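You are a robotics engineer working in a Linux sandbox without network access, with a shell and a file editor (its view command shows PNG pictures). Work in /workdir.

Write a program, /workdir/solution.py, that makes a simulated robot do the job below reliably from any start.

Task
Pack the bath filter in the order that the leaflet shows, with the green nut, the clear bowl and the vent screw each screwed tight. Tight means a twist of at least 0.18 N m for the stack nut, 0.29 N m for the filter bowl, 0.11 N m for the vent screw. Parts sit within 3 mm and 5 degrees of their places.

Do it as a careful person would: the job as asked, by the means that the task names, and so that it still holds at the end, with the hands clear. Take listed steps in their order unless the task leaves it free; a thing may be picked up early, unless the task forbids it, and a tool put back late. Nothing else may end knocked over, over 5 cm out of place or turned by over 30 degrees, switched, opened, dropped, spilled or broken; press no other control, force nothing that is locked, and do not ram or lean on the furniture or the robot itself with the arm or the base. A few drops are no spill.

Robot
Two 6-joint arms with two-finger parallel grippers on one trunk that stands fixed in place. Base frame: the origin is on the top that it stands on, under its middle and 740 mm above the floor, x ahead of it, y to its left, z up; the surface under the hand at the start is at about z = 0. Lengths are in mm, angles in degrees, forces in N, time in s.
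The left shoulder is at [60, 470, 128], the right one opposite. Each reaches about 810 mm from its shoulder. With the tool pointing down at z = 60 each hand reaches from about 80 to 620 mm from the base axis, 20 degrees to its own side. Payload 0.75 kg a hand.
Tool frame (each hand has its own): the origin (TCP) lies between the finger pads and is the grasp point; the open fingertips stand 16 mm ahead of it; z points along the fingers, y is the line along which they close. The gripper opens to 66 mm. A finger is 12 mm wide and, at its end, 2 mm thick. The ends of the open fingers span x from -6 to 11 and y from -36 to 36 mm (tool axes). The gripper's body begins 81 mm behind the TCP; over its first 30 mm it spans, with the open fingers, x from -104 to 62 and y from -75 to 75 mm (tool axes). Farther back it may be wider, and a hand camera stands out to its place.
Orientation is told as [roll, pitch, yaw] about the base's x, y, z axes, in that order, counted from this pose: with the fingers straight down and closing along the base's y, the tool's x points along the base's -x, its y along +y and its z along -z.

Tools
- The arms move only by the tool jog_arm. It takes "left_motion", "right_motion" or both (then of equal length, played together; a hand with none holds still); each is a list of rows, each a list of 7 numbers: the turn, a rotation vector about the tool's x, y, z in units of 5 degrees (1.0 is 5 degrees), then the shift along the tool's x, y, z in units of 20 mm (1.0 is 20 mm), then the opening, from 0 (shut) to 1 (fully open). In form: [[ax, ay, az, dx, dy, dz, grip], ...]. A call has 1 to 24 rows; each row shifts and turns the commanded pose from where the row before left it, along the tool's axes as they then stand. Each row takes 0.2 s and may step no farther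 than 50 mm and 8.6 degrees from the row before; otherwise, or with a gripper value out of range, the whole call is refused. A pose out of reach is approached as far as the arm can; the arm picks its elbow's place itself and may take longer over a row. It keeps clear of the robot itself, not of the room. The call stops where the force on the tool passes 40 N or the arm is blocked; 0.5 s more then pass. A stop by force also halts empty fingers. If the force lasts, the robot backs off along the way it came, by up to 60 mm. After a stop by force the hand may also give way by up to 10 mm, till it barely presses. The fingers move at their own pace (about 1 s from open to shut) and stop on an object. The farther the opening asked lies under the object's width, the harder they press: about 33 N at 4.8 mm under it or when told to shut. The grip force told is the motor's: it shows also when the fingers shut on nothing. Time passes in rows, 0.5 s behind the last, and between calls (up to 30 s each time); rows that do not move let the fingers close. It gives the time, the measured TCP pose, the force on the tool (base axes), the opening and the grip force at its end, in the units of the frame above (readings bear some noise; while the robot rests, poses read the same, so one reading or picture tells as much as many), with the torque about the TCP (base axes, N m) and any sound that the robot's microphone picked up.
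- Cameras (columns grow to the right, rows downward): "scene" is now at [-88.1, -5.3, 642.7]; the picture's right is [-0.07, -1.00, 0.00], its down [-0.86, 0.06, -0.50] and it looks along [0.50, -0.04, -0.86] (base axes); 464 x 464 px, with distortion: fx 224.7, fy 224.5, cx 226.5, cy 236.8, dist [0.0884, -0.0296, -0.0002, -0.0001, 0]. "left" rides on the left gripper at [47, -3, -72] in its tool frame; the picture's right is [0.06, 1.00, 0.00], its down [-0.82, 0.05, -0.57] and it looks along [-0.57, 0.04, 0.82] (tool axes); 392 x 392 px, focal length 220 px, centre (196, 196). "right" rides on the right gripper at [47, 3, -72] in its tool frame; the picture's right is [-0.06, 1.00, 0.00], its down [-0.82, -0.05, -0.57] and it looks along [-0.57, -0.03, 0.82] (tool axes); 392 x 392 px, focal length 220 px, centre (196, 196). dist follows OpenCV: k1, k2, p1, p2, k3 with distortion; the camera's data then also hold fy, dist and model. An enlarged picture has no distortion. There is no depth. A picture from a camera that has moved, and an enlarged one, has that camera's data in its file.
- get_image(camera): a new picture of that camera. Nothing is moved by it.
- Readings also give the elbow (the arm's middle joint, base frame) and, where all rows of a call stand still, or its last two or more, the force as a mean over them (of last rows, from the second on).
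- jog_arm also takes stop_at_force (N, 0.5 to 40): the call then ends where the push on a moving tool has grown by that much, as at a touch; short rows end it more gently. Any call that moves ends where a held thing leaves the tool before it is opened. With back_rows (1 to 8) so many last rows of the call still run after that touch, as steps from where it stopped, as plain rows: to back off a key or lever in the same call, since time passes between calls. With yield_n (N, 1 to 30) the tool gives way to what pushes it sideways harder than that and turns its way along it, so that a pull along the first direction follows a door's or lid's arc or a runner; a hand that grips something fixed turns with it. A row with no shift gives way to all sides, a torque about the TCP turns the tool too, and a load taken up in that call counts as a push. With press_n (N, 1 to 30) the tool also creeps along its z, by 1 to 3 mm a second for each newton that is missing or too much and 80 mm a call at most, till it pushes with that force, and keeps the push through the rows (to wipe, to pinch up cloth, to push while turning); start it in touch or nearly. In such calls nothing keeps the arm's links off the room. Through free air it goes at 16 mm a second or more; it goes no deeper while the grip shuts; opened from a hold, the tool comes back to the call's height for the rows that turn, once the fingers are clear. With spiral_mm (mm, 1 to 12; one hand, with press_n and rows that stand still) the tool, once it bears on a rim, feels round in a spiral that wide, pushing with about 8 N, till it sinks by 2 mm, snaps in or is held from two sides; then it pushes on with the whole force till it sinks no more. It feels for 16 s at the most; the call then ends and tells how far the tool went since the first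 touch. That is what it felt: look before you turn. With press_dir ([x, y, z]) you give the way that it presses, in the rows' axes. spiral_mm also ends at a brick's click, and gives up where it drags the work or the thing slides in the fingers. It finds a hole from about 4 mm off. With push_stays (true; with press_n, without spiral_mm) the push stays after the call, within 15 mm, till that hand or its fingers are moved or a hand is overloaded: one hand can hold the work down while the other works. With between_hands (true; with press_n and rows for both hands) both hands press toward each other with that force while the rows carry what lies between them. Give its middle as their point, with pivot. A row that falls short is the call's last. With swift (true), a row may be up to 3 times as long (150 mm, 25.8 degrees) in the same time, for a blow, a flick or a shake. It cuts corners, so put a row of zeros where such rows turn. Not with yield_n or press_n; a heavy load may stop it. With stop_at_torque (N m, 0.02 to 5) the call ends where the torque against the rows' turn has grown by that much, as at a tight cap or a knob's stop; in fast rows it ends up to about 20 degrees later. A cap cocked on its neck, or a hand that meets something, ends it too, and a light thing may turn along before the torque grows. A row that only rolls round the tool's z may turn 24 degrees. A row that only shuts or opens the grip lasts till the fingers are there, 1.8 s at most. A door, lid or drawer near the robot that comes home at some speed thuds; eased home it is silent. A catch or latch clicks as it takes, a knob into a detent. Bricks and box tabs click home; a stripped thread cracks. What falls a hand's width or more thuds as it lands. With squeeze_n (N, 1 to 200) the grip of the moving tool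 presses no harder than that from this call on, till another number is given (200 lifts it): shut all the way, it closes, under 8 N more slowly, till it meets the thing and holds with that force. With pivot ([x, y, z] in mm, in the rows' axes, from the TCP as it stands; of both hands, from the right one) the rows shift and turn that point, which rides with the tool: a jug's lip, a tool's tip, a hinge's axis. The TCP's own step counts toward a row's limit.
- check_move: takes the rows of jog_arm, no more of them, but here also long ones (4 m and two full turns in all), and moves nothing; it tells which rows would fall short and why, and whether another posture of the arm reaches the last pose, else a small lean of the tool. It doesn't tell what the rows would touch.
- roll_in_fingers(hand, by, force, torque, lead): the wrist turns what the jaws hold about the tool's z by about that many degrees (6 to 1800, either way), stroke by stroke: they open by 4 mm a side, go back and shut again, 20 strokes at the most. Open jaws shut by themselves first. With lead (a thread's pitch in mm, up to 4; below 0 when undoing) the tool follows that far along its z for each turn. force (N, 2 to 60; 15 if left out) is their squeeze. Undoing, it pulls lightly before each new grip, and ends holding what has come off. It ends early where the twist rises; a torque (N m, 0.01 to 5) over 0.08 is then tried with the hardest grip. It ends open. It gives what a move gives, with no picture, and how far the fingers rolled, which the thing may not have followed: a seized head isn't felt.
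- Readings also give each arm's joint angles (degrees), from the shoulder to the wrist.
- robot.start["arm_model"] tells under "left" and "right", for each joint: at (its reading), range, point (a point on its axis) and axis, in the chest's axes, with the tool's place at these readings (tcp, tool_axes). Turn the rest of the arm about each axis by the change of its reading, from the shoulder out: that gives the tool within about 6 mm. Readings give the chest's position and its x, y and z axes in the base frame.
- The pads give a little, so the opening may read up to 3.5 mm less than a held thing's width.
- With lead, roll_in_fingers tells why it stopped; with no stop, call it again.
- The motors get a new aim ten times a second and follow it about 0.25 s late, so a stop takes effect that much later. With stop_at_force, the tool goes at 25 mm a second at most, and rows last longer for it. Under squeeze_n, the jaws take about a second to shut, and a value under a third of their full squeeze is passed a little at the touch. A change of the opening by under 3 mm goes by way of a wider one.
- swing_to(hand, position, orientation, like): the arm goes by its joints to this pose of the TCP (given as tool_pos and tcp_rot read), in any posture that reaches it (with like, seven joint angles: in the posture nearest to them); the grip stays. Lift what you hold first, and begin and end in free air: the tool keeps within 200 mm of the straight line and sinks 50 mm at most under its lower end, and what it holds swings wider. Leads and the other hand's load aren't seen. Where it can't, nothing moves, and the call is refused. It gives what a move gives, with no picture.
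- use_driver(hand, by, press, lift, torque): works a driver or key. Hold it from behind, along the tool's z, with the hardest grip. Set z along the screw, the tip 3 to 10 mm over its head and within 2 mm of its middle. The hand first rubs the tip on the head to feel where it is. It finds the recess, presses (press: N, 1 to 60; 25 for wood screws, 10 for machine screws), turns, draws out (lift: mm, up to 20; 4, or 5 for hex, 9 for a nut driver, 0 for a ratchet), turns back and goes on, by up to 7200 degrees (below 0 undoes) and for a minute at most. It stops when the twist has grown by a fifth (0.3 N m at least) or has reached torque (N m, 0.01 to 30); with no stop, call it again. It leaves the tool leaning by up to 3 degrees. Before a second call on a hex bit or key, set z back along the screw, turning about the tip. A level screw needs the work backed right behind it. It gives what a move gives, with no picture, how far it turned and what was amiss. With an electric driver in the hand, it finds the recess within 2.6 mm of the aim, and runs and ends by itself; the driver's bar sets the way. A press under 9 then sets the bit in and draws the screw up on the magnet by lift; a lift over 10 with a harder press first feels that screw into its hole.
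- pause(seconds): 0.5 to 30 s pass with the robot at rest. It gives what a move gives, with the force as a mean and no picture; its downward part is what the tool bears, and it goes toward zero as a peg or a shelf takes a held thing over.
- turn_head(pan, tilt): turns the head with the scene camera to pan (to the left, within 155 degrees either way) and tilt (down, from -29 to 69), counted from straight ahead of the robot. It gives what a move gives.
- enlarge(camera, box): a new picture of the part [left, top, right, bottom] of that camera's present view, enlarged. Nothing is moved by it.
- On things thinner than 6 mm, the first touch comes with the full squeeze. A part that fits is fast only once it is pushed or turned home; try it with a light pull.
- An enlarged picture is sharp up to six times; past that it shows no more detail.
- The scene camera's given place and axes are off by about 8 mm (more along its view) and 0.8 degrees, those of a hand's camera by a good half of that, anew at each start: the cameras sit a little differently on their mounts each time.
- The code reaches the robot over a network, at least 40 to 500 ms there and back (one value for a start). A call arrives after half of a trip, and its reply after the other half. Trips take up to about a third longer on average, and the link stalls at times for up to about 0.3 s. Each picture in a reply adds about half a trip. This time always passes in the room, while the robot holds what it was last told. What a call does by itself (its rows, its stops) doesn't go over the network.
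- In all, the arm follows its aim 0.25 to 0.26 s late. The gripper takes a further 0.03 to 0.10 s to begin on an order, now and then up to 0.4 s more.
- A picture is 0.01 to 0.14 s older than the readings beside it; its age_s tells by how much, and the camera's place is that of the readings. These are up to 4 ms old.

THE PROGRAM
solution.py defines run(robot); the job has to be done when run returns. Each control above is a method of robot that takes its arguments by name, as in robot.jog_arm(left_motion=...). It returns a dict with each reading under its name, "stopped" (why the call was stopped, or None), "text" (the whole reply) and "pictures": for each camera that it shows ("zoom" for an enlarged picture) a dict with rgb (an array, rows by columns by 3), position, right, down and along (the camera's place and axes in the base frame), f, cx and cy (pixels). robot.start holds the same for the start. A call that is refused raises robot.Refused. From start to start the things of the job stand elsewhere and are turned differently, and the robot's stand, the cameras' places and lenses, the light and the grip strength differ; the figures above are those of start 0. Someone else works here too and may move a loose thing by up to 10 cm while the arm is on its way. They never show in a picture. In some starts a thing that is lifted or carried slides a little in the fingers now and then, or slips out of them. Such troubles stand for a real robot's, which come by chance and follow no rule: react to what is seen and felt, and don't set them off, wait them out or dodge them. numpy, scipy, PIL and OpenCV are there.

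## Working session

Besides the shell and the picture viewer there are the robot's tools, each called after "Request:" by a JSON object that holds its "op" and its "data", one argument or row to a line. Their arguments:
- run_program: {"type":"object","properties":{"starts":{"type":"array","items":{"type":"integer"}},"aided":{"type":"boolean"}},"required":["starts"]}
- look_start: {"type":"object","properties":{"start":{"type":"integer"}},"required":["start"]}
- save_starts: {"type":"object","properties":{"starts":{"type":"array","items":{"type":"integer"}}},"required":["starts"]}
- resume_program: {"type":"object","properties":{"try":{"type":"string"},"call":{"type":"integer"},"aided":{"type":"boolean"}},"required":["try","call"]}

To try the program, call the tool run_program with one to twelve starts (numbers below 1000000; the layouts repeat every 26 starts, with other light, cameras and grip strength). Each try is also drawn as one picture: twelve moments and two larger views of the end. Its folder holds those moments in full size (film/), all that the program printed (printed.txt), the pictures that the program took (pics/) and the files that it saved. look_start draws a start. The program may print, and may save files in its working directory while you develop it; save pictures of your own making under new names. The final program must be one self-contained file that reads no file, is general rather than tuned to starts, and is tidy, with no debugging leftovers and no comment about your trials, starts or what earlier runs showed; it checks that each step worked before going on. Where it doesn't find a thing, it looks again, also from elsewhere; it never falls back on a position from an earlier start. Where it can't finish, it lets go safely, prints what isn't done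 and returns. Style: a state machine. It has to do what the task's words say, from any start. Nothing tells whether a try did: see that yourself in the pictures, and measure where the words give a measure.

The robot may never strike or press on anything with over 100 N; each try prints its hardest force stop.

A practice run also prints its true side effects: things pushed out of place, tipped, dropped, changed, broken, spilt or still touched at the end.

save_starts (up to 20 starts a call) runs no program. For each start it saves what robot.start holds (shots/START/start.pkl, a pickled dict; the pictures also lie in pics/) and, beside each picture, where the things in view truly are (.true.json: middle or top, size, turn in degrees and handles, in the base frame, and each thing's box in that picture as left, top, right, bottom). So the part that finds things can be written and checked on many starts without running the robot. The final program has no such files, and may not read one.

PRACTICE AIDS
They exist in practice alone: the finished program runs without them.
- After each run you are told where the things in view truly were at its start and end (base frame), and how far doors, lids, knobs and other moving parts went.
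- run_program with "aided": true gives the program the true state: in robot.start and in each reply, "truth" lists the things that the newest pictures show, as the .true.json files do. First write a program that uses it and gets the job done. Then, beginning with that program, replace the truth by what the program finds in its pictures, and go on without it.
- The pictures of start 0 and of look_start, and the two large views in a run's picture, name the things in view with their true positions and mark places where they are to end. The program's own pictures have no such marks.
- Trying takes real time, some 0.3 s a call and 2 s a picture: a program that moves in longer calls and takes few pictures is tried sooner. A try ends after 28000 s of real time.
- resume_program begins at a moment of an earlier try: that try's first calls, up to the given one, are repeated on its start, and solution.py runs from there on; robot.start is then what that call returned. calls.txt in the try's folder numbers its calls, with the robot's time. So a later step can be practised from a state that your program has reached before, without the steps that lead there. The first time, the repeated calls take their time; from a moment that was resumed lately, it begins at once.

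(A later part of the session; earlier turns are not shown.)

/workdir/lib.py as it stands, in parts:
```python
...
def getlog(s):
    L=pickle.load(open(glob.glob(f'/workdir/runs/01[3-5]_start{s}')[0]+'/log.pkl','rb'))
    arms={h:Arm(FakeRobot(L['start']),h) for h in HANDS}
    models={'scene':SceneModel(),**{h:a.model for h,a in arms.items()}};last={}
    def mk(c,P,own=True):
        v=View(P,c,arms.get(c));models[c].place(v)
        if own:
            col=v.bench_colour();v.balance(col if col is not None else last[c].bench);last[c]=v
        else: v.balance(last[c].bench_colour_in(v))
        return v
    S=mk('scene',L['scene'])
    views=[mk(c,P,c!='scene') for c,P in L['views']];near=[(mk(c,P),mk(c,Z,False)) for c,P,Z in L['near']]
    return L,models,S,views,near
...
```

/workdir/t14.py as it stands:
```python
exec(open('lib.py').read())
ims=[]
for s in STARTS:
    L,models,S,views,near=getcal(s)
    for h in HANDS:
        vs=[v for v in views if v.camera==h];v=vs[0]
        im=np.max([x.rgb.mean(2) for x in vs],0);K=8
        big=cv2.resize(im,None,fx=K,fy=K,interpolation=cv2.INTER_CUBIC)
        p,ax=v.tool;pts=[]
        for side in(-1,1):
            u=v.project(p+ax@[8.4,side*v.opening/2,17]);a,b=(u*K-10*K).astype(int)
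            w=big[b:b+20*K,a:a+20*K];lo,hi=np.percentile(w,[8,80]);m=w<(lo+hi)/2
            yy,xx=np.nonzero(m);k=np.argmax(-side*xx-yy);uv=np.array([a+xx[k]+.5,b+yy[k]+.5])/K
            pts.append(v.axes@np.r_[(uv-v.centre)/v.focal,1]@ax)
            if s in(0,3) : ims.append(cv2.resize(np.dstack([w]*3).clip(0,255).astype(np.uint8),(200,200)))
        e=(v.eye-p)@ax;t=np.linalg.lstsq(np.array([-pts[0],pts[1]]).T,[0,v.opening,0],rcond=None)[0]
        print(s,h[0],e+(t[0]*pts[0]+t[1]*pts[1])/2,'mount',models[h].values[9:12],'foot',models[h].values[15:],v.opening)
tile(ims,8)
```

View /workdir/v/a.png

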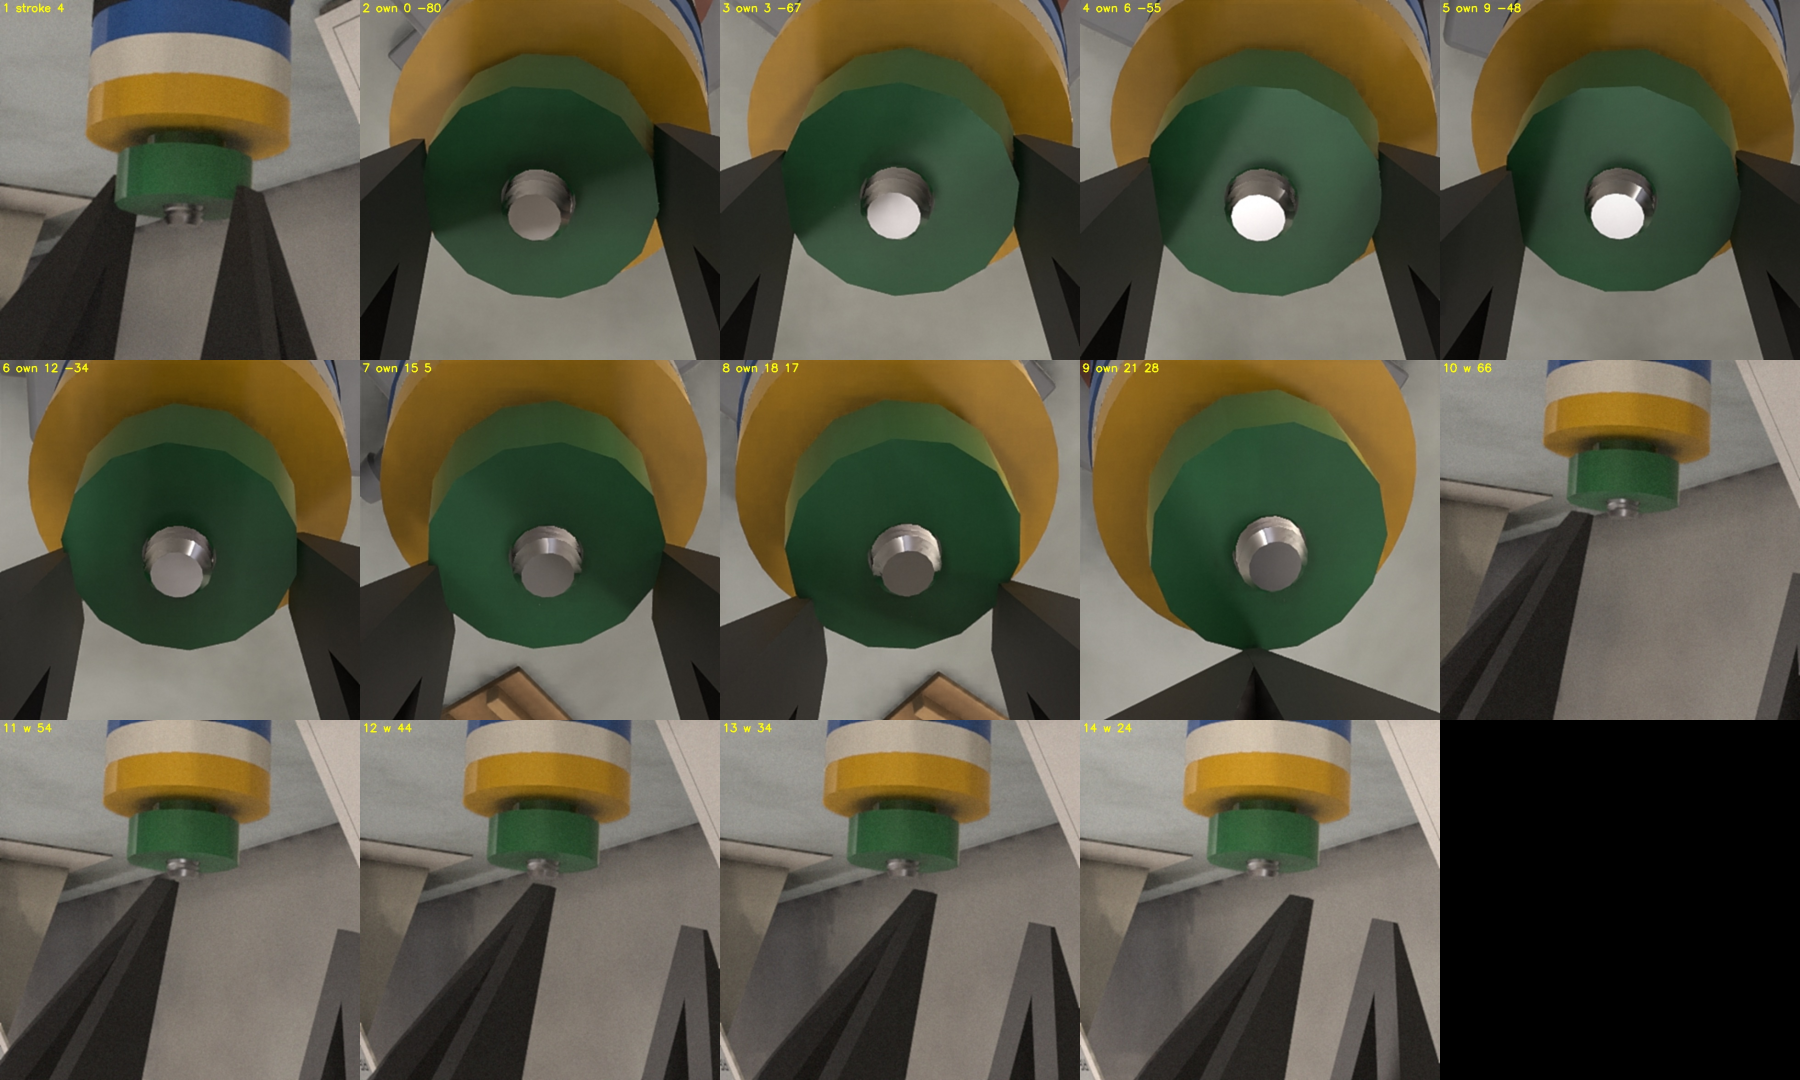

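```bash
cd /workdir && ls runs/01[3-5]*/log.pkl | tr '\n' ' '; sed -i "s#glob.glob(f'/workdir/runs/01\[3-5\]_start{s}')\[0\]+'/log.pkl'#sorted(glob.glob(f'/workdir/runs/01[3-5]_start{s}/log.pkl'))[0]#" lib.py && python t14.py
```

```text
runs/013_start0/log.pkl runs/013_start1/log.pkl runs/013_start10/log.pkl runs/013_start11/log.pkl runs/013_start12/log.pkl runs/013_start2/log.pkl runs/013_start3/log.pkl runs/013_start4/log.pkl runs/013_start5/log.pkl runs/013_start7/log.pkl runs/013_start8/log.pkl runs/013_start9/log.pkl 0 r [ 8.45  0.34 16.07] mount [ 1.33 -0.51  0.45] foot [-8.58 -0.86  0.86] 66.0
0 l [ 8.73 -0.5  16.09] mount [-1.77 -0.92 -2.04] foot [ 1.9   0.79 -0.09] 66.0
1 r [ 8.42  0.28 16.28] mount [ 4.95  3.7  -7.57] foot [-5.65 -0.91  0.74] 66.0
1 l [ 8.21 -0.62 15.49] mount [-3.76  0.47 -1.6 ] foot [0.12 1.03 0.91] 66.0
2 r [ 8.34  0.18 15.69] mount [-0.57  0.26  2.12] foot [ 4.92 -0.26  0.57] 65.9
2 l [ 8.83 -0.62 15.36] mount [ 4.85  5.83 -3.29] foot [ 0.84  0.68 -0.22] 65.9
3 r [ 8.8  -0.12 15.51] mount [-1.66 -3.39 -4.69] foot [ 0.93 -0.09  1.32] 65.9
3 l [ 8.68 -0.56 15.7 ] mount [0.74 1.23 3.75] foot [ 1.13 -0.01  0.76] 65.9
4 r [ 8.89 -0.48 16.54] mount [-2.67  6.46  1.94] foot [ 3.43 -1.35  0.53] 66.1
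4 l [ 8.72 -0.11 15.85] mount [ 7.5   2.35 -0.75] foot [-5.36  0.75 -0.37] 66.1
5 r [ 8.45 -0.65 15.22] mount [-5.94  0.24  0.75] foot [-1.55 -0.56  0.06] 65.9
5 l [ 8.38  0.16 14.76] mount [-6.44  2.5  16.52] foot [-1.54  0.   -0.05] 65.9
7 r [ 8.58 -0.19 15.27] mount [-1.43 -1.61  5.08] foot [ 1.06 -0.16  0.36] 65.9
7 l [ 8.53 -0.39 15.35] mount [-2.8   3.19 -0.43] foot [ 0.8  -0.06  0.34] 65.9
8 r [ 9.1   0.41 15.59] mount [ 2.36  0.65 -6.27] foot [ 2.69 -2.01  0.06] 66.1
8 l [ 8.44  0.17 16.18] mount [-0.37  0.04  2.08] foot [3.84 1.31 0.19] 66.1
9 r [ 8.55  0.09 15.71] mount [ 4.57  0.78 -7.07] foot [0.29 0.94 0.32] 66.0
9 l [ 8.53  0.18 15.46] mount [1.48 5.9  3.53] foot [ 3.27 -0.45  0.63] 66.0
10 r [ 7.96  0.13 15.2 ] mount [-3.41 -4.44  1.26] foot [-2.7  -0.39 -0.07] 66.0
10 l [ 8.46 -0.04 16.05] mount [-2.1  -3.95 -2.34] foot [-2.25  0.16  0.65] 66.0
11 r [ 8.96  0.21 15.87] mount [-0.08 -0.41 -5.93] foot [-7.56 -0.71  0.65] 65.9
11 l [ 9.05  0.49 15.66] mount [-0.74 -1.23  2.77] foot [5.46 0.45 0.56] 65.9
12 r [ 8.66  0.04 15.66] mount [ 6.25  0.19 -1.48] foot [ 4.32 -1.58 -0.06] 66.0
12 l [ 8.73 -0.38 15.48] mount [-2.1   1.94  5.08] foot [-0.55  1.45  0.37] 66.0
```

```bash
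cd /workdir && ls && wc -l src/* && cat build.sh && cat src/a_geometry.py
```

```text
__pycache__
an1.py
an2.py
an3.py
an4.py
an5.py
an6.py
an7.py
build.sh
dev.py
devrun.py
e1.py
ed.py
exp2.py
exp3.py
exp4.py
exp5.py
kin.py
lib.py
mont.py
montage.py
ov.py
pics
runs
shots
solution.py
src
src_v1
start0
t1.py
t10.py
t11.py
t12.py
t13.py
t14.py
t2.py
t3.py
t4.py
t5.py
t6.py
t7.py
t8.py
t9.py
t_cal.py
t_fing.py
t_fing2.py
t_head.py
t_model.py
v
vv.py
x1.py
x2.py
x3.py
xw.py
  131 src/a_geometry.py
  563 src/b_vision.py
  183 src/c_calib.py
  155 src/d_world.py
  121 src/e_arm.py
  139 src/f_plan.py
  351 src/g_job.py
 1643 total
#!/bin/sh
# usage: build.sh [extra files]  -> solution.py
cd /workdir; cat src/[a-z]_*.py "$@" > solution.py; python3 -m py_compile solution.py
"""Packs the bath filter.

Lengths are in mm and angles in degrees. "True" poses lie in the frame of the bench, as the
cameras see it; "read" poses are what the motors report. A calibration made from the first
pictures turns the one into the other.
"""
from dataclasses import dataclass, field

import cv2
import numpy as np
from scipy import ndimage
from scipy.optimize import least_squares
from scipy.spatial.transform import Rotation

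# ---------------------------------------------------------------------------- geometry

UP = np.array([0.0, 0.0, 1.0])
TOOL_DOWN = np.diag([-1.0, 1.0, -1.0])
HANDS = ("right", "left")
SHOULDER = {"left": np.array([60.0, 470.0, 128.0]), "right": np.array([60.0, -470.0, 128.0])}
UPPER_ARM = np.array([59.6, 0.0, 300.0])
FOREARM = 300.0
WRIST_TO_TCP = 200.0
FINGERTIP = 16.0
FULL_OPENING = 66.0
JOINT_RANGE = np.array([[-170, -95, 26, -165, 18, -165], [170, 66, 156, 165, 122, 165]], float)


def norm(v):
    return np.linalg.norm(v, axis=-1)


def unit(v):
    return v / norm(v)[..., None]


def turn(vector):
    """The rotation matrix of a rotation vector."""
    return cv2.Rodrigues(np.radians(np.asarray(vector, float)))[0]


def turn_vector(matrix):
    return np.degrees(Rotation.from_matrix(matrix).as_rotvec())


def about_y(angle):
    c, s = np.cos(np.radians(angle)), np.sin(np.radians(angle))
    return np.array([[c, 0, s], [0, 1, 0], [-s, 0, c]])


def about_z(angle):
    c, s = np.cos(np.radians(angle)), np.sin(np.radians(angle))
    return np.array([[c, -s, 0], [s, c, 0], [0, 0, 1]])


def from_rpy(angles):
    return Rotation.from_euler("xyz", angles, degrees=True).as_matrix() @ TOOL_DOWN


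def to_rpy(axes):
    return Rotation.from_matrix(axes @ TOOL_DOWN).as_euler("xyz", degrees=True)


def bearing(v):
    return np.degrees(np.arctan2(v[1], v[0]))


def angle_between(a, b):
    return np.degrees(np.arccos(np.clip(unit(a) @ unit(b), -1, 1)))


def at_height(points, z):
    return np.asarray(points) * [1, 1, 0] + z * UP


def leaning(heading, lean, spin=0.0):
    """Tool axes with the fingers pointing down and by `lean` toward `heading`.

    The camera trails on the low side, unless the tool is spun about its own axis.
    """
    return about_z(heading) @ about_y(-lean) @ TOOL_DOWN @ about_z(spin)


def outward(hand, point):
    """The heading in which this arm stretches to the point."""
    return bearing(point - SHOULDER[hand])


def chain(hand, q):
    """Elbow, wrist, TCP, tool axes and the three pitch axes at the six joint angles q."""
    upper = about_z(q[0]) @ about_y(q[1])
    fore = upper @ about_y(q[2])
    rolled = fore @ about_z(q[3])
    tool = rolled @ about_y(q[4]) @ about_z(q[5])
    elbow = SHOULDER[hand] + upper @ UPPER_ARM
    wrist = elbow + FOREARM * fore[:, 2]
    return elbow, wrist, wrist + WRIST_TO_TCP * tool[:, 2], tool, (upper[:, 1], fore[:, 1], rolled[:, 1])


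def forward(hand, q):
    return chain(hand, q)[2:4]


def inverse(hand, p, axes):
    """Joint angles for a pose, elbow up; a pose too far gives the stretched arm."""
    w = p - WRIST_TO_TCP * axes[:, 2] - SHOULDER[hand]
    upper = norm(UPPER_ARM)
    crank = np.degrees(np.arctan2(UPPER_ARM[0], UPPER_ARM[2]))
    bend = np.arccos(np.clip((w @ w - upper ** 2 - FOREARM ** 2) / (2 * upper * FOREARM), -1, 1))
    rise = np.arctan2(np.hypot(w[0], w[1]), w[2]) - np.arctan2(FOREARM * np.sin(bend), upper + FOREARM * np.cos(bend))
    q = [bearing(w), np.degrees(rise) - crank, np.degrees(bend) + crank]
    m = (about_z(q[0]) @ about_y(q[1] + q[2])).T @ axes
    wrist = np.arctan2(m[1, 2], m[0, 2]), np.arccos(np.clip(m[2, 2], -1, 1)), np.arctan2(m[2, 1], -m[2, 0])
    return np.r_[q, np.degrees(wrist)]


def in_range(q):
    return bool(np.all((q >= JOINT_RANGE[0]) & (q <= JOINT_RANGE[1])))


def gravity_load(hand, q):
    """Rough torques (N m) that the arm's own weight puts on its joints."""
    elbow, wrist, _, tool, pitch = chain(hand, q)
    shoulder = SHOULDER[hand]
    masses = np.array([0.8, 0.7, 0.9])
    centres = np.array([(shoulder + elbow) / 2, (elbow + wrist) / 2, wrist + 80 * tool[:, 2]])
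    load = np.zeros(6)
    for k, (joint, pivot) in enumerate(((1, shoulder), (2, elbow), (4, wrist))):
        arm = masses[k:] @ (centres[k:] - pivot)
        load[joint] = 0.00981 * (arm[0] * pitch[k][1] - arm[1] * pitch[k][0])
    return load
```

```bash
cd /workdir && cat src/b_vision.py
```

```text
# ---------------------------------------------------------------------------- the parts


@dataclass(frozen=True)
class Shape:
    """A round part. `low` and `high` are the heights of its body as it lies loose, on a stem if it has one."""
    radius: float
    low: float
    high: float
    bore: float
    count: int = 1
    stem: float = 0.0

    @property
    def half(self):
        return (self.high - self.low) / 2

    @property
    def middle(self):
        return (self.high + self.low) / 2

    @property
    def sole(self):
        """How far its lowest point lies under its middle."""
        return self.middle if self.stem else self.half


SHAPES = {
    "seal ring": Shape(28.8, 12, 15.6, 24.2),
    "grid disc": Shape(21, 0, 8, 4.5, 5),
    "felt pad": Shape(21, 0, 8, 4.5, 3),
    "carbon pad": Shape(21, 0, 8, 4.5, 2),
    "press disc": Shape(21, 0, 8, 4.5),
    "stack nut": Shape(13.7, 4, 14, 4.2, stem=7.5),
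    "vent screw": Shape(11.9, 7, 21, 0, stem=4.0),
}
BOWL = Shape(28.5, 0, 130, 3.7)
BOWL_FOOT, BOWL_SHOULDER, TUBE_RADIUS, NIPPLE_RADIUS = 16.8, 122.0, 27.7, 9.0


def sections(kind):
    """A part as a pile of cylinders: radius, and lower and upper end counted from its middle."""
    if kind == "filter bowl":
        ends = np.array([0, BOWL_FOOT, BOWL_SHOULDER, BOWL.high]) - BOWL.middle
        return list(zip((BOWL.radius, TUBE_RADIUS, NIPPLE_RADIUS), ends, ends[1:]))
    shape = SHAPES[kind]
    return [(shape.stem, -shape.sole, -shape.half)] * (shape.stem > 0) + [(shape.radius, -shape.half, shape.half)]


# The head: its box, the threaded boss on it and the rod, with their heights over the bench.
BOX_HALF, BOX_TOP = 44.6, 28.4
BOSS_RADIUS, BOSS_TOP = 22.0, 43.6
ROD_RADIUS, ROD_END_RADIUS, ROD_TOP = 3.87, 3.2, 148.6

# The part of the bench on which the things of the job may lie.
BENCH_X = (-10.0, 620.0)
BENCH_Y = (-560.0, 320.0)
ROBOT_FEET = ((np.zeros(2), 45.0), (SHOULDER["left"][:2], 100.0), (SHOULDER["right"][:2], 100.0))

# ---------------------------------------------------------------------------- pictures

# A finger's outline in the tool frame: x, y beyond the pad, z.
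FINGER = np.array([[x, y, z] for z, xs, ys in ((16.5, (-2, 8.5), (0, 2)), (-20, (-9, 15), (0, 21)), (-55, (-28, 33), (0, 26)))
                   for x in xs for y in ys], float)


def solid(cylinders, centre=np.zeros(3), axes=np.eye(3), margin=1.0):
    """A screen: a test of which points lie in this pile of cylinders."""
    def contains(points):
        local = (points - centre) @ axes
        r, z = norm(local[..., :2]), local[..., 2]
        return np.any([(r < radius + margin) & (z > low - margin) & (z < high + margin) for radius, low, high in cylinders], axis=0)
    return contains


def fingers(p, axes, opening, margin=1.0):
    """A screen: a test of which points lie in the fingers of a hand."""
    def contains(points):
        x, y, z = np.moveaxis((points - p) @ axes, -1, 0)
        low, high, thick = (np.interp(z, (-55, -20, 16.5), bound) for bound in ((-28, -10, -4), (33, 16, 9), (26, 21, 2)))
        beyond = np.abs(y) - opening / 2
        return (z < 16.5 + margin) & (x > low - margin) & (x < high + margin) & (beyond > -margin) & (beyond < thick + margin)
    return contains


def hidden(points, eye, screens):
    steps = np.r_[0.5:20:1.2, 20:70:3.0]
    sightlines = points[:, None] + steps[:, None] * unit(eye - points)[:, None]
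    return np.any([np.zeros(len(points), bool)] + [screen(sightlines).any(1) for screen in screens], axis=0)


class View:
    """One picture, with colours relative to the bench's, and the camera that took it."""

    def __init__(self, picture, camera, arm=None):
        self.camera = camera
        self.rgb = picture["rgb"].astype(np.float32)
        self.size = self.rgb.shape[0]
        self.focal = np.array([picture["f"], picture.get("fy", picture["f"])])
        self.centre = np.array([picture["cx"], picture["cy"]])
        self.dist = picture.get("dist")
        self.told = (np.array(picture["position"], float),
                     np.array([picture[k] for k in ("right", "down", "along")], float).T)
        self.eye, self.axes = self.told
        self.joints = None if arm is None else arm.joints_of_camera(*self.told)
        self.opening = None if arm is None else arm.opening
        self.tool = None
        self.bench = self.colour = None
        self.cues = {}
        self.masks = {}
        self.screens = []

    def local(self, points):
        return (points - self.eye) @ self.axes

    def project(self, points):
        c = self.local(points)
        xy = c[..., :2] / np.maximum(c[..., 2:], 1e-3)
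        if self.dist is not None:
            r2 = np.minimum((xy ** 2).sum(-1, keepdims=True), 3.0)
            xy = xy * (1 + self.dist[0] * r2 + self.dist[1] * r2 ** 2)
        return xy * self.focal + self.centre

    def pixels_per_mm(self, point):
        return self.focal[0] / max(self.local(point)[2], 1.0)

    def inside(self, uv, margin=2):
        u, v = uv[..., 0], uv[..., 1]
        return (np.minimum(u, v) > margin) & (np.maximum(u, v) < self.size - margin)

    @staticmethod
    def sample(image, uv):
        uv = (np.clip(uv, -10, 5000) - 0.5).astype(np.float32)
        flat = uv if uv.ndim == 3 else uv.reshape(1, -1, 2)
        out = cv2.remap(image, flat[..., 0], flat[..., 1], cv2.INTER_LINEAR, borderMode=cv2.BORDER_REPLICATE)
        return out.reshape(uv.shape[:-1] + image.shape[2:])

    def shows(self, points, margin=2.0):
        """Which points lie in the picture, and `margin` mm clear of this camera's own fingers."""
        uv = self.project(points)
        shown = self.inside(uv) & (self.local(points)[..., 2] > 20)
        if self.tool is None:
            return shown
        p, axes = self.tool
        key = tuple(np.round(self.local(p) / 0.3))
        if key not in self.masks:
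            free = np.ones((self.size, self.size), np.uint8)
            for side in (-1, 1):
                corners = p + ((FINGER + [0, self.opening / 2, 0]) * [1, side, 1]) @ axes.T
                cv2.fillConvexPoly(free, cv2.convexHull(np.clip(self.project(corners), -3e4, 3e4).astype(np.int32)), 0)
            self.masks = {key: np.minimum(cv2.distanceTransform(free, cv2.DIST_L2, 3) / self.pixels_per_mm(p), 99)}
        return shown & (self.sample(self.masks[key], uv) > margin)

    def unscreened(self, points):
        """Which points lie in the picture with none of its screens before them."""
        return self.inside(self.project(points)) & ~hidden(points, self.eye, self.screens)

    def bench_colour(self):
        """The bench's colour in this picture, or None where too little of it shows."""
        grid = np.stack(np.meshgrid(np.arange(80, 500, 5.0), np.arange(-400, 250, 5.0), [0.0]), -1).reshape(-1, 3)
        uv = self.project(grid)
        values = self.sample(self.rgb, uv[self.inside(uv)]) if self.inside(uv).sum() > 300 else np.zeros((0, 3))
        values = values[(values.mean(1) > 65) & (np.ptp(values, axis=1) < 0.22 * values.mean(1))]
        return np.median(values, axis=0) if len(values) > 250 else None

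    def bench_colour_in(self, zoom):
        """The bench's colour in an enlarged part of this picture, which is exposed anew."""
        pixels = np.stack(np.meshgrid(*[np.linspace(10, zoom.size - 10, 30)] * 2), -1)
        rays = np.dstack([(pixels - zoom.centre) / zoom.focal, np.ones((30, 30))])
        here = self.sample(self.rgb, self.project(zoom.eye + 100 * rays @ zoom.axes.T))
        return self.bench * np.median((zoom.sample(zoom.rgb, pixels) + 1) / (here + 1), axis=(0, 1))

    def balance(self, bench):
        self.bench = bench
        self.colour = cv2.GaussianBlur(self.rgb, (0, 0), 0.7) / bench.astype(np.float32)
        self.cues = {}

    def cue(self, kind):
        """How much each pixel has the colour of that kind of part: about 1 on it, 0 on the bench."""
        if kind not in self.cues:
            r, g, b = np.moveaxis(self.colour, 2, 0)
            light = (r + g + b) / 3
            scale = light + 0.15
            rules = {
                "grid disc": lambda: (b - r) / scale / 0.62,
                "felt pad": lambda: (np.minimum(np.minimum(r, g), b) - 1) / 0.33,
                "carbon pad": lambda: (1 - np.maximum(np.maximum(r, g), b)) / 0.6,
                "press disc": lambda: (g - b - 0.3 * np.abs(r - 1.3 * g)) / scale / 0.65,
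                "stack nut": lambda: (g - np.maximum(r, b)) / scale / 0.32,
                "vent screw": lambda: (r - g - 1.5 * np.abs(g - b)) / scale / 0.8,
                "seal ring": lambda: (r - g - np.abs(g - b)) / scale / 0.27,
                "head": lambda: cv2.GaussianBlur((b - g) / scale * (np.abs(b - r) < 0.2) * (light > 0.5), (0, 0), 1.0) / 0.055,
                "dark": lambda: -2 * np.log(light + 0.05) - 0.8,
            }
            self.cues[kind] = np.clip(rules.get(kind, rules["dark"])(), -1.5, 1.5).astype(np.float32)
        return self.cues[kind]

    def shades(self):
        """Brightness and hue in three channels, for edges that have no known colour."""
        if "shades" not in self.cues:
            r, g, b = np.moveaxis(np.log(self.colour + 0.2), 2, 0)
            self.cues["shades"] = np.dstack([2 * (r + g + b) / 3, 4 * (r - b), 3 * (r + b - 2 * g)])
        return self.cues["shades"]


@dataclass
class Outline:
    """Points of a model's edges, the edges' directions, and the way from the thing outward."""
    points: np.ndarray
    along: np.ndarray
    outward: np.ndarray

    def __add__(self, other):
        return Outline(*(np.vstack(pair) for pair in zip(self.fields(), other.fields())))

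    def __getitem__(self, chosen):
        return Outline(*(values[chosen] for values in self.fields()))

    def fields(self):
        return self.points, self.along, self.outward


def circle(radius, z, count=48):
    a = (np.arange(count) + 0.5) * 2 * np.pi / count
    out = np.stack([np.cos(a), np.sin(a), 0 * a], -1)
    return Outline(radius * out + [0, 0, z], np.cross(UP, out), out)


def facing(outline, eye):
    return ((eye - outline.points) * outline.outward).sum(1) > 0


def flanks(radius, low, high, eye, count=8):
    """The two lines along which an upright cylinder on the z axis ends, as seen from `eye`."""
    spread = np.degrees(np.arccos(min(radius / max(norm(eye[:2]), 1e-6), 1.0)))
    out = np.repeat([about_z(bearing(eye) + side * spread)[:, 0] for side in (-1, 1)], count, axis=0)
    heights = np.tile(np.linspace(low, high, count), 2)
    return Outline(radius * out + heights[:, None] * UP, np.tile(UP, (2 * count, 1)), out)


def box_edges(z):
    steps = np.linspace(-36, 36, 10)
    sides = np.repeat([about_z(a) for a in (0, 90, 180, 270)], len(steps), axis=0)
    along, out = sides[:, :, 1], sides[:, :, 0]
    return Outline(BOX_HALF * out + np.tile(steps, 4)[:, None] * along + z * UP, along, out)


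def silhouette(top, bottom, eye):
    near = facing(top, eye)
    return top[~near] + bottom[near]


def brow(top, eye):
    """The upper edge of a shaded wall that faces the eye."""
    return Outline(top.points, top.along, np.tile(UP, (len(top.points), 1)))[facing(top, eye)]


def bowl_outline(eye):
    sole = circle(BOWL.radius, -BOWL.half, 64)
    nipple = silhouette(circle(NIPPLE_RADIUS, BOWL.half, 24), circle(NIPPLE_RADIUS, BOWL_SHOULDER - BOWL.half, 24), eye)
    return nipple + sole[facing(sole, eye)] + brow(circle(BOWL.radius, BOWL_FOOT - BOWL.half, 64), eye)


def rod_outline(eye):
    edges = box_edges(BOX_TOP) + circle(BOSS_RADIUS, BOSS_TOP, 32) + circle(ROD_END_RADIUS, ROD_TOP, 16)
    return edges[~facing(edges, eye)] + flanks(ROD_RADIUS, 50, 130, eye, 16) + flanks(ROD_RADIUS, 132, ROD_TOP - 2, eye, 12)


def part_outline(kind, eye):
    """The edges at which a thing's colour ends, in its own frame, as seen from `eye`."""
    if kind == "head":
        return box_edges(BOX_TOP)
    if kind == "filter bowl":
        return bowl_outline(eye)
    shape = SHAPES[kind]
    top, bottom = circle(shape.radius, shape.half), circle(shape.radius, -shape.half)
    if kind == "felt pad":
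        return top
    near = facing(top, eye)
    outline = silhouette(top, bottom, eye)
    if shape.half > 5 and norm(eye[:2]) > 0.35 * eye[2]:
        outline += flanks(shape.radius, -0.6 * shape.half, 0.6 * shape.half, eye, 4)
    if kind == "seal ring":
        bore = circle(shape.bore, shape.half)[near] + circle(shape.bore, -shape.half)[~near]
        outline += Outline(bore.points, bore.along, -bore.outward)
    return outline


def rims(kind, eye):
    """All edges that a close picture shows of a thing, in its own frame."""
    if kind == "rod":
        return rod_outline(eye)
    shape = SHAPES.get(kind, BOWL)
    pile = sections(kind)
    outline = circle(shape.bore, shape.half, 20 if shape.bore < 10 else 48)[:None if shape.bore else 0]
    if kind == "seal ring":
        under = circle(shape.bore, -shape.half)
        outline += under[~facing(under, eye)]
    for radius, low, high in pile:
        ends = circle(radius, low, int(16 + 1.5 * radius)) + circle(radius, high, int(16 + 1.5 * radius))
        outline += ends[np.abs(ends.outward @ unit(at_height(eye, 0))) > 0.2]
        if norm(eye[:2]) > max(0.35 * abs(eye[2]), 2 * radius) and high - low > 3.7:
            outline += flanks(radius, low + 1, high - 1, eye, int(np.clip(high - low, 5, 16)))
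    if kind == "seal ring":
        return outline[(outline.points[:, 2] > 0) | facing(outline, eye) | (norm(outline.points[:, :2]) < shape.bore + 1)]
    return outline[~hidden(outline.points, eye, [solid(pile[::2] if kind == "filter bowl" else pile, margin=-0.3)])]


def trace(view, image, points, along, outward, reach):
    """Looks across each projected edge for the place where `image` falls, or its channels change, most steeply.

    Gives the places found, the directions looked in, and the height of the step there.
    """
    uv = view.project(points)
    tangent = view.project(points + 0.05 * along) - uv
    normal = unit(tangent[:, ::-1] * [1, -1] + 1e-12)
    normal *= np.where(((view.project(points + 0.05 * outward) - uv) * normal).sum(1) < 0, -1, 1)[:, None]
    step = 0.5
    offsets = step * np.arange(-np.ceil(reach / step) - 4, np.ceil(reach / step) + 5)
    profile = view.sample(image, uv[:, None] + offsets[None, :, None] * normal[:, None])
    blur = max(1.5, 0.25 * reach)
    slope = -ndimage.gaussian_filter1d(profile, blur, axis=1, order=1, mode="nearest")
    slope = slope if image.ndim == 2 else norm(slope)
    favoured = slope * np.exp(-0.4 * (offsets / reach) ** 2)
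    rows, best = np.arange(len(uv)), favoured[:, 3:-3].argmax(1) + 3
    before, peak, after = (slope[rows, best + k] for k in (-1, 0, 1))
    shift = np.clip(0.5 * (before - after) / np.minimum(before - 2 * peak + after, -1e-6), -1, 1)
    return uv + (offsets[best] + step * shift)[:, None] * normal, normal, peak * 2.5 * np.hypot(blur, 2.0)


def solve(residual, x, prior, scale, rounds=4):
    """A few robust Gauss-Newton steps; `prior` gives each unknown's spread about zero."""
    for _ in range(rounds):
        r = residual(x)
        jacobian = np.stack([(residual(x + 0.01 * e) - r) / 0.01 for e in np.eye(len(x))], 1)
        weight = 1 / (1 + (r / scale) ** 2) / scale ** 2
        normal = jacobian.T @ (weight[:, None] * jacobian) + np.diag(1 / prior ** 2)
        x = x - np.linalg.solve(normal, jacobian.T @ (weight * r) + x / prior ** 2)
    return x


@dataclass
class Fit:
    """A thing's place and axes as found in pictures, with the share of its outline seen and matched."""
    kind: str
    centre: np.ndarray
    axes: np.ndarray
    visible: float
    support: float

    @property
    def tilt(self):
        return angle_between(self.axes[:, 2], UP)


def fit_outline(views, kind, centre, axes=np.eye(3), reach=4.0, spread=(8.0, 8.0, 8.0), tilt=0.0, yaw=0.0, by_colour=True):
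    """Moves a thing's outline onto the edges in the pictures, starting `reach` mm off at most.

    `spread`, `tilt` and `yaw` tell how far it may be from the given place and axes.
    It goes by the edge of the thing's own colour, or else by all its rims.
    """
    prior = np.r_[spread, tilt, tilt, yaw]
    free = np.eye(6)[prior > 0]
    x = np.zeros(len(free))

    def pose(x):
        full = x @ free
        return centre + full[:3], turn(full[3:]) @ axes

    def misfit(x):
        origin, frame = pose(x)
        return np.concatenate([((view.project(origin + points @ frame.T) - found) * normal).sum(1) / span
                               for view, points, found, normal, span in edges])

    for stage in (1, 2 / 3, 1 / 3, 0):
        origin, frame = pose(x)
        edges, total, seen = [], 0, 0
        for view in views:
            outline = (part_outline if by_colour else rims)(kind, (view.eye - origin) @ frame)
            total += len(outline.points)
            outline = outline[(view.shows if by_colour else view.unscreened)(origin + outline.points @ frame.T)]
            if len(outline.points) < 10:
                continue
            seen += len(outline.points)
            ppm = view.pixels_per_mm(origin + outline.points.mean(0) @ frame.T)
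            fine = max(1.3, 0.3 * ppm)
            span = fine * max(reach * ppm / fine, 1) ** stage
            found, normal, height = trace(view, view.cue(kind) if by_colour else view.shades(), origin + outline.points @ frame.T,
                                          outline.along @ frame.T, outline.outward @ frame.T, span)
            strong = height > (0.22 if by_colour else 0.08)
            edges.append((view, outline.points[strong], found[strong], normal[strong], span))
        if sum(len(edge[1]) for edge in edges) < 8:
            return None
        x = solve(misfit, x, prior[prior > 0], 0.35, 3)
    return Fit(kind, *pose(x), seen / total, (np.abs(misfit(x)) < 0.6).sum() / seen)


def rim_match(view, kind, centre, axes, shifts):
    """How strong the edges are under a thing's rims, at each of these shifts."""
    outline = rims(kind, (view.eye - centre) @ axes)
    outline = outline[view.unscreened(centre + outline.points @ axes.T)]
    if len(outline.points) < 10:
        return np.zeros(len(shifts))
    points = centre + outline.points @ axes.T
    across = 0.7 * unit(np.cross(outline.along @ axes.T, points - view.eye) + 1e-9)
    one, other = (view.sample(view.shades(), view.project(points + side * across + shifts[:, None])) for side in (-1, 1))
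    return np.sqrt(np.minimum(norm(one - other), 0.5)).mean(1)


def shift_grid(*spans):
    """All sums of multiples of the given directions; a span is a direction, its reach and its step."""
    steps = np.meshgrid(*[np.arange(-reach, reach + step / 2, step) for _, reach, step in spans])
    return np.stack(steps, -1).reshape(-1, len(spans)) @ np.array([direction for direction, _, _ in spans])


def fit_held(views, kind, centre, axes):
    """How a part lies between the fingers, which it may have slid and swung in. The holding hand's view comes first."""
    own = views[0]
    pinch, ray = own.tool[1][:, 1], unit(centre - own.eye)
    shifts = shift_grid((pinch, 1.5, 0.75), (np.cross(ray, pinch), 9.6, 0.8), (ray, 4, 4))
    options = []
    for swing in np.arange(-21, 22, 3.0):
        frame = turn(swing * pinch) @ axes
        match = rim_match(own, kind, centre, frame, shifts)
        options.append((match.max(), centre + shifts[match.argmax()], frame))
    _, centre, axes = max(options, key=lambda option: option[0])
    shifts = shift_grid((ray, 6, 0.5), (UP, 1, 0.5))
    centre = centre + shifts[sum(rim_match(view, kind, centre, axes, shifts) for view in views).argmax()]
    return fit_outline(views, kind, centre, axes, reach=1.5, spread=(3.0, 3.0, 3.0), tilt=4.0, by_colour=False)


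def register(view, head):
    """Shifts a view's camera so that the rod shows where it is known to be."""
    ray = unit(head.centre + ROD_TOP * UP - view.eye)
    across = unit(np.cross(ray, UP))
    shifts = shift_grid((across, 3.5, 0.5), (np.cross(ray, across), 2, 0.5))
    start = head.centre + shifts[rim_match(view, "rod", head.centre, head.axes, shifts).argmax()]
    rod = fit_outline([view], "rod", start, head.axes, 1.0, (1.0, 1.0, 1.0), by_colour=False)
    if rod and rod.support > 0.5:
        shift = rod.centre - head.centre
        view.eye = view.eye - shift + (shift @ ray) * ray
    return rod


class Plan:
    """A picture laid on the level plane at height z, cut to what it shows of the bench."""

    CELL = 2.5

    def __init__(self, view, z, around=None, within=None):
        bounds = (BENCH_X, BENCH_Y) if around is None else [(c - within - 40, c + within + 40) for c in around[:2]]
        xs, ys = (np.arange(*b, self.CELL) for b in bounds)
        grid = np.stack(np.meshgrid(xs, ys, [z], indexing="ij"), -1)[:, :, 0].astype(np.float32)
        uv = view.project(grid)
        rays = grid - view.eye
        valid = view.shows(grid, 3.0) & (-rays[..., 2] > 0.3 * norm(rays)) & (rays @ view.axes[:, 2] < view.focal[0] / 0.42)
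        left, top, width, height = cv2.boundingRect(valid.astype(np.uint8))
        self.cut = np.s_[top:top + max(height, 1), left:left + max(width, 1)]
        self.view, self.points, self.uv, self.valid = view, grid, uv[self.cut], valid[self.cut].astype(np.float32)
        self.shares = {}

    def lay(self, image):
        return self.view.sample(image, self.uv)

    def mean(self, laid, inner, outer):
        """The mean over a ring about each point, and the share of that ring which the picture shows."""
        reach = int(outer / self.CELL)
        distance = self.CELL * np.hypot(*np.mgrid[-reach:reach + 1, -reach:reach + 1])
        kernel = ((distance >= inner) & (distance < outer)).astype(np.float32)
        kernel /= kernel.sum()
        if (inner, outer) not in self.shares:
            self.shares[inner, outer] = cv2.filter2D(self.valid, -1, kernel, borderType=cv2.BORDER_CONSTANT)
        share = self.shares[inner, outer]
        total = cv2.filter2D(laid * self.valid, -1, kernel, borderType=cv2.BORDER_CONSTANT)
        return total / np.maximum(share, 0.05), share


def peaks(points, score, floor, most):
    """The best local maxima that lie off the robot's own feet."""
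    tops = (score > floor) & (score == cv2.dilate(score, np.ones((13, 13), np.uint8)))
    for centre, radius in ROBOT_FEET:
        tops &= norm(points[..., :2] - centre) > radius
    return points[tops][np.argsort(-score[tops])[:most]].astype(float)


def find_parts(view, kinds=SHAPES, around=None, within=None):
    """The loose parts that a picture shows lying on the bench."""
    plan = Plan(view, 8.0, around, within)
    found = []
    for kind in kinds:
        shape = SHAPES[kind]
        cue = np.clip(plan.lay(view.cue(kind)), -0.3, 1.1)
        body, share = plan.mean(cue, shape.bore if kind == "seal ring" else 0, shape.radius - 0.5)
        rim, _ = plan.mean(cue, shape.radius + 3, shape.radius + 10)
        score = np.where((share > 0.55) & (body > 0.38), body - np.maximum(rim, -0.1), 0)
        for peak in peaks(plan.points[plan.cut], score, 0.28, shape.count + 5):
            guess = at_height(on_level(view.eye, peak, shape.high if kind == "felt pad" else shape.middle), shape.middle)
            loose = 0.06 * norm(guess - view.eye)
            fit = fit_outline([view], kind, guess, spread=(loose,) * 3)
            if fit and fit.visible > 0.55 and fit.support > 0.6 and norm(fit.centre - guess) < 2 * loose:
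                found.append(fit)
    return found


def spot_contrast(views, kind, z, radius, rim):
    """How much a spot at height z stands out from its rim in that cue, over all pictures, all over the bench."""
    total = weight = None
    for view in views:
        plan = Plan(view, z)
        if total is None:
            total, weight = np.zeros((2,) + plan.points.shape[:2], np.float32)
        cue = np.clip(plan.lay(view.cue(kind)), -0.7, 1.0)
        body, share = plan.mean(cue, 0, radius)
        total[plan.cut] += (share > 0.7) * (body - np.maximum(plan.mean(cue, *rim)[0], -0.7 if kind == "dark" else 0))
        weight[plan.cut] += share > 0.7
    return plan.points, total / (weight + 0.3)


def edge_match(views, kind, centre, axes, within):
    """Tries the outline at every level shift up to `within`; gives the best match and its place."""
    steps = np.arange(-within, within + 1, 2.0)
    shifts = np.stack(np.meshgrid(steps, steps, [0.0]), -1).reshape(-1, 1, 3)
    total, count = 0.0, 10.0
    for view in views:
        outline = part_outline(kind, (view.eye - centre) @ axes)
        points, out = centre + outline.points @ axes.T + shifts, 1.6 * outline.outward @ axes.T
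        inner, outer = (view.sample(view.cue(kind), view.project(points + side * out)) for side in (-1, 1))
        shown = view.shows(points)
        total, count = total + (np.clip(inner - outer, -0.2, 0.5) * shown).sum(1), count + shown.sum(1)
    best = np.argmax(total / count)
    return (total / count)[best], centre + shifts[best, 0], axes


def best_fit(views, kind, spots, within, yaws=(0,)):
    """The thing at that one of the spots where its outline matches best, if it matches well."""
    matches = []
    for spot in spots:
        showing = sorted((v for v in views if v.shows(spot[None], -1)[0]), key=lambda v: -v.pixels_per_mm(spot))[:6]
        matches += [(*edge_match(showing, kind, spot, about_z(yaw), within), showing) for yaw in yaws if showing]
    if not matches:
        return None
    match, centre, axes, showing = max(matches, key=lambda m: m[0])
    fit = fit_outline(showing, kind, centre, axes, spread=(4.0, 4.0, 2.0), yaw=5.0 * (len(yaws) > 1))
    return fit if fit and match > 0.2 and match * fit.support > 0.12 else None


def find_head(views):
    spots = peaks(*spot_contrast(views, "head", BOX_TOP, 43, (68, 85)), 0.15, 3)
    return best_fit(views, "head", [at_height(spot, 0) for spot in spots], 22, range(-40, 41, 8))


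def find_bowl(views):
    points, foot = spot_contrast(views, "dark", 9.0, 27, (33, 42))
    nipple = spot_contrast(views, "dark", 127.0, 9, (12, 22))[1]
    spots = peaks(points, np.maximum(foot, 0) * (np.maximum(nipple, 0) + 0.04), 0.01, 16)
    return best_fit(views, "filter bowl", [at_height(spot, BOWL.middle) for spot in spots], 10)


def on_level(eye, point, z):
    """Where the ray from the eye through the point meets the level z."""
    return eye + (point - eye) * (z - eye[2]) / (point[2] - eye[2])
```

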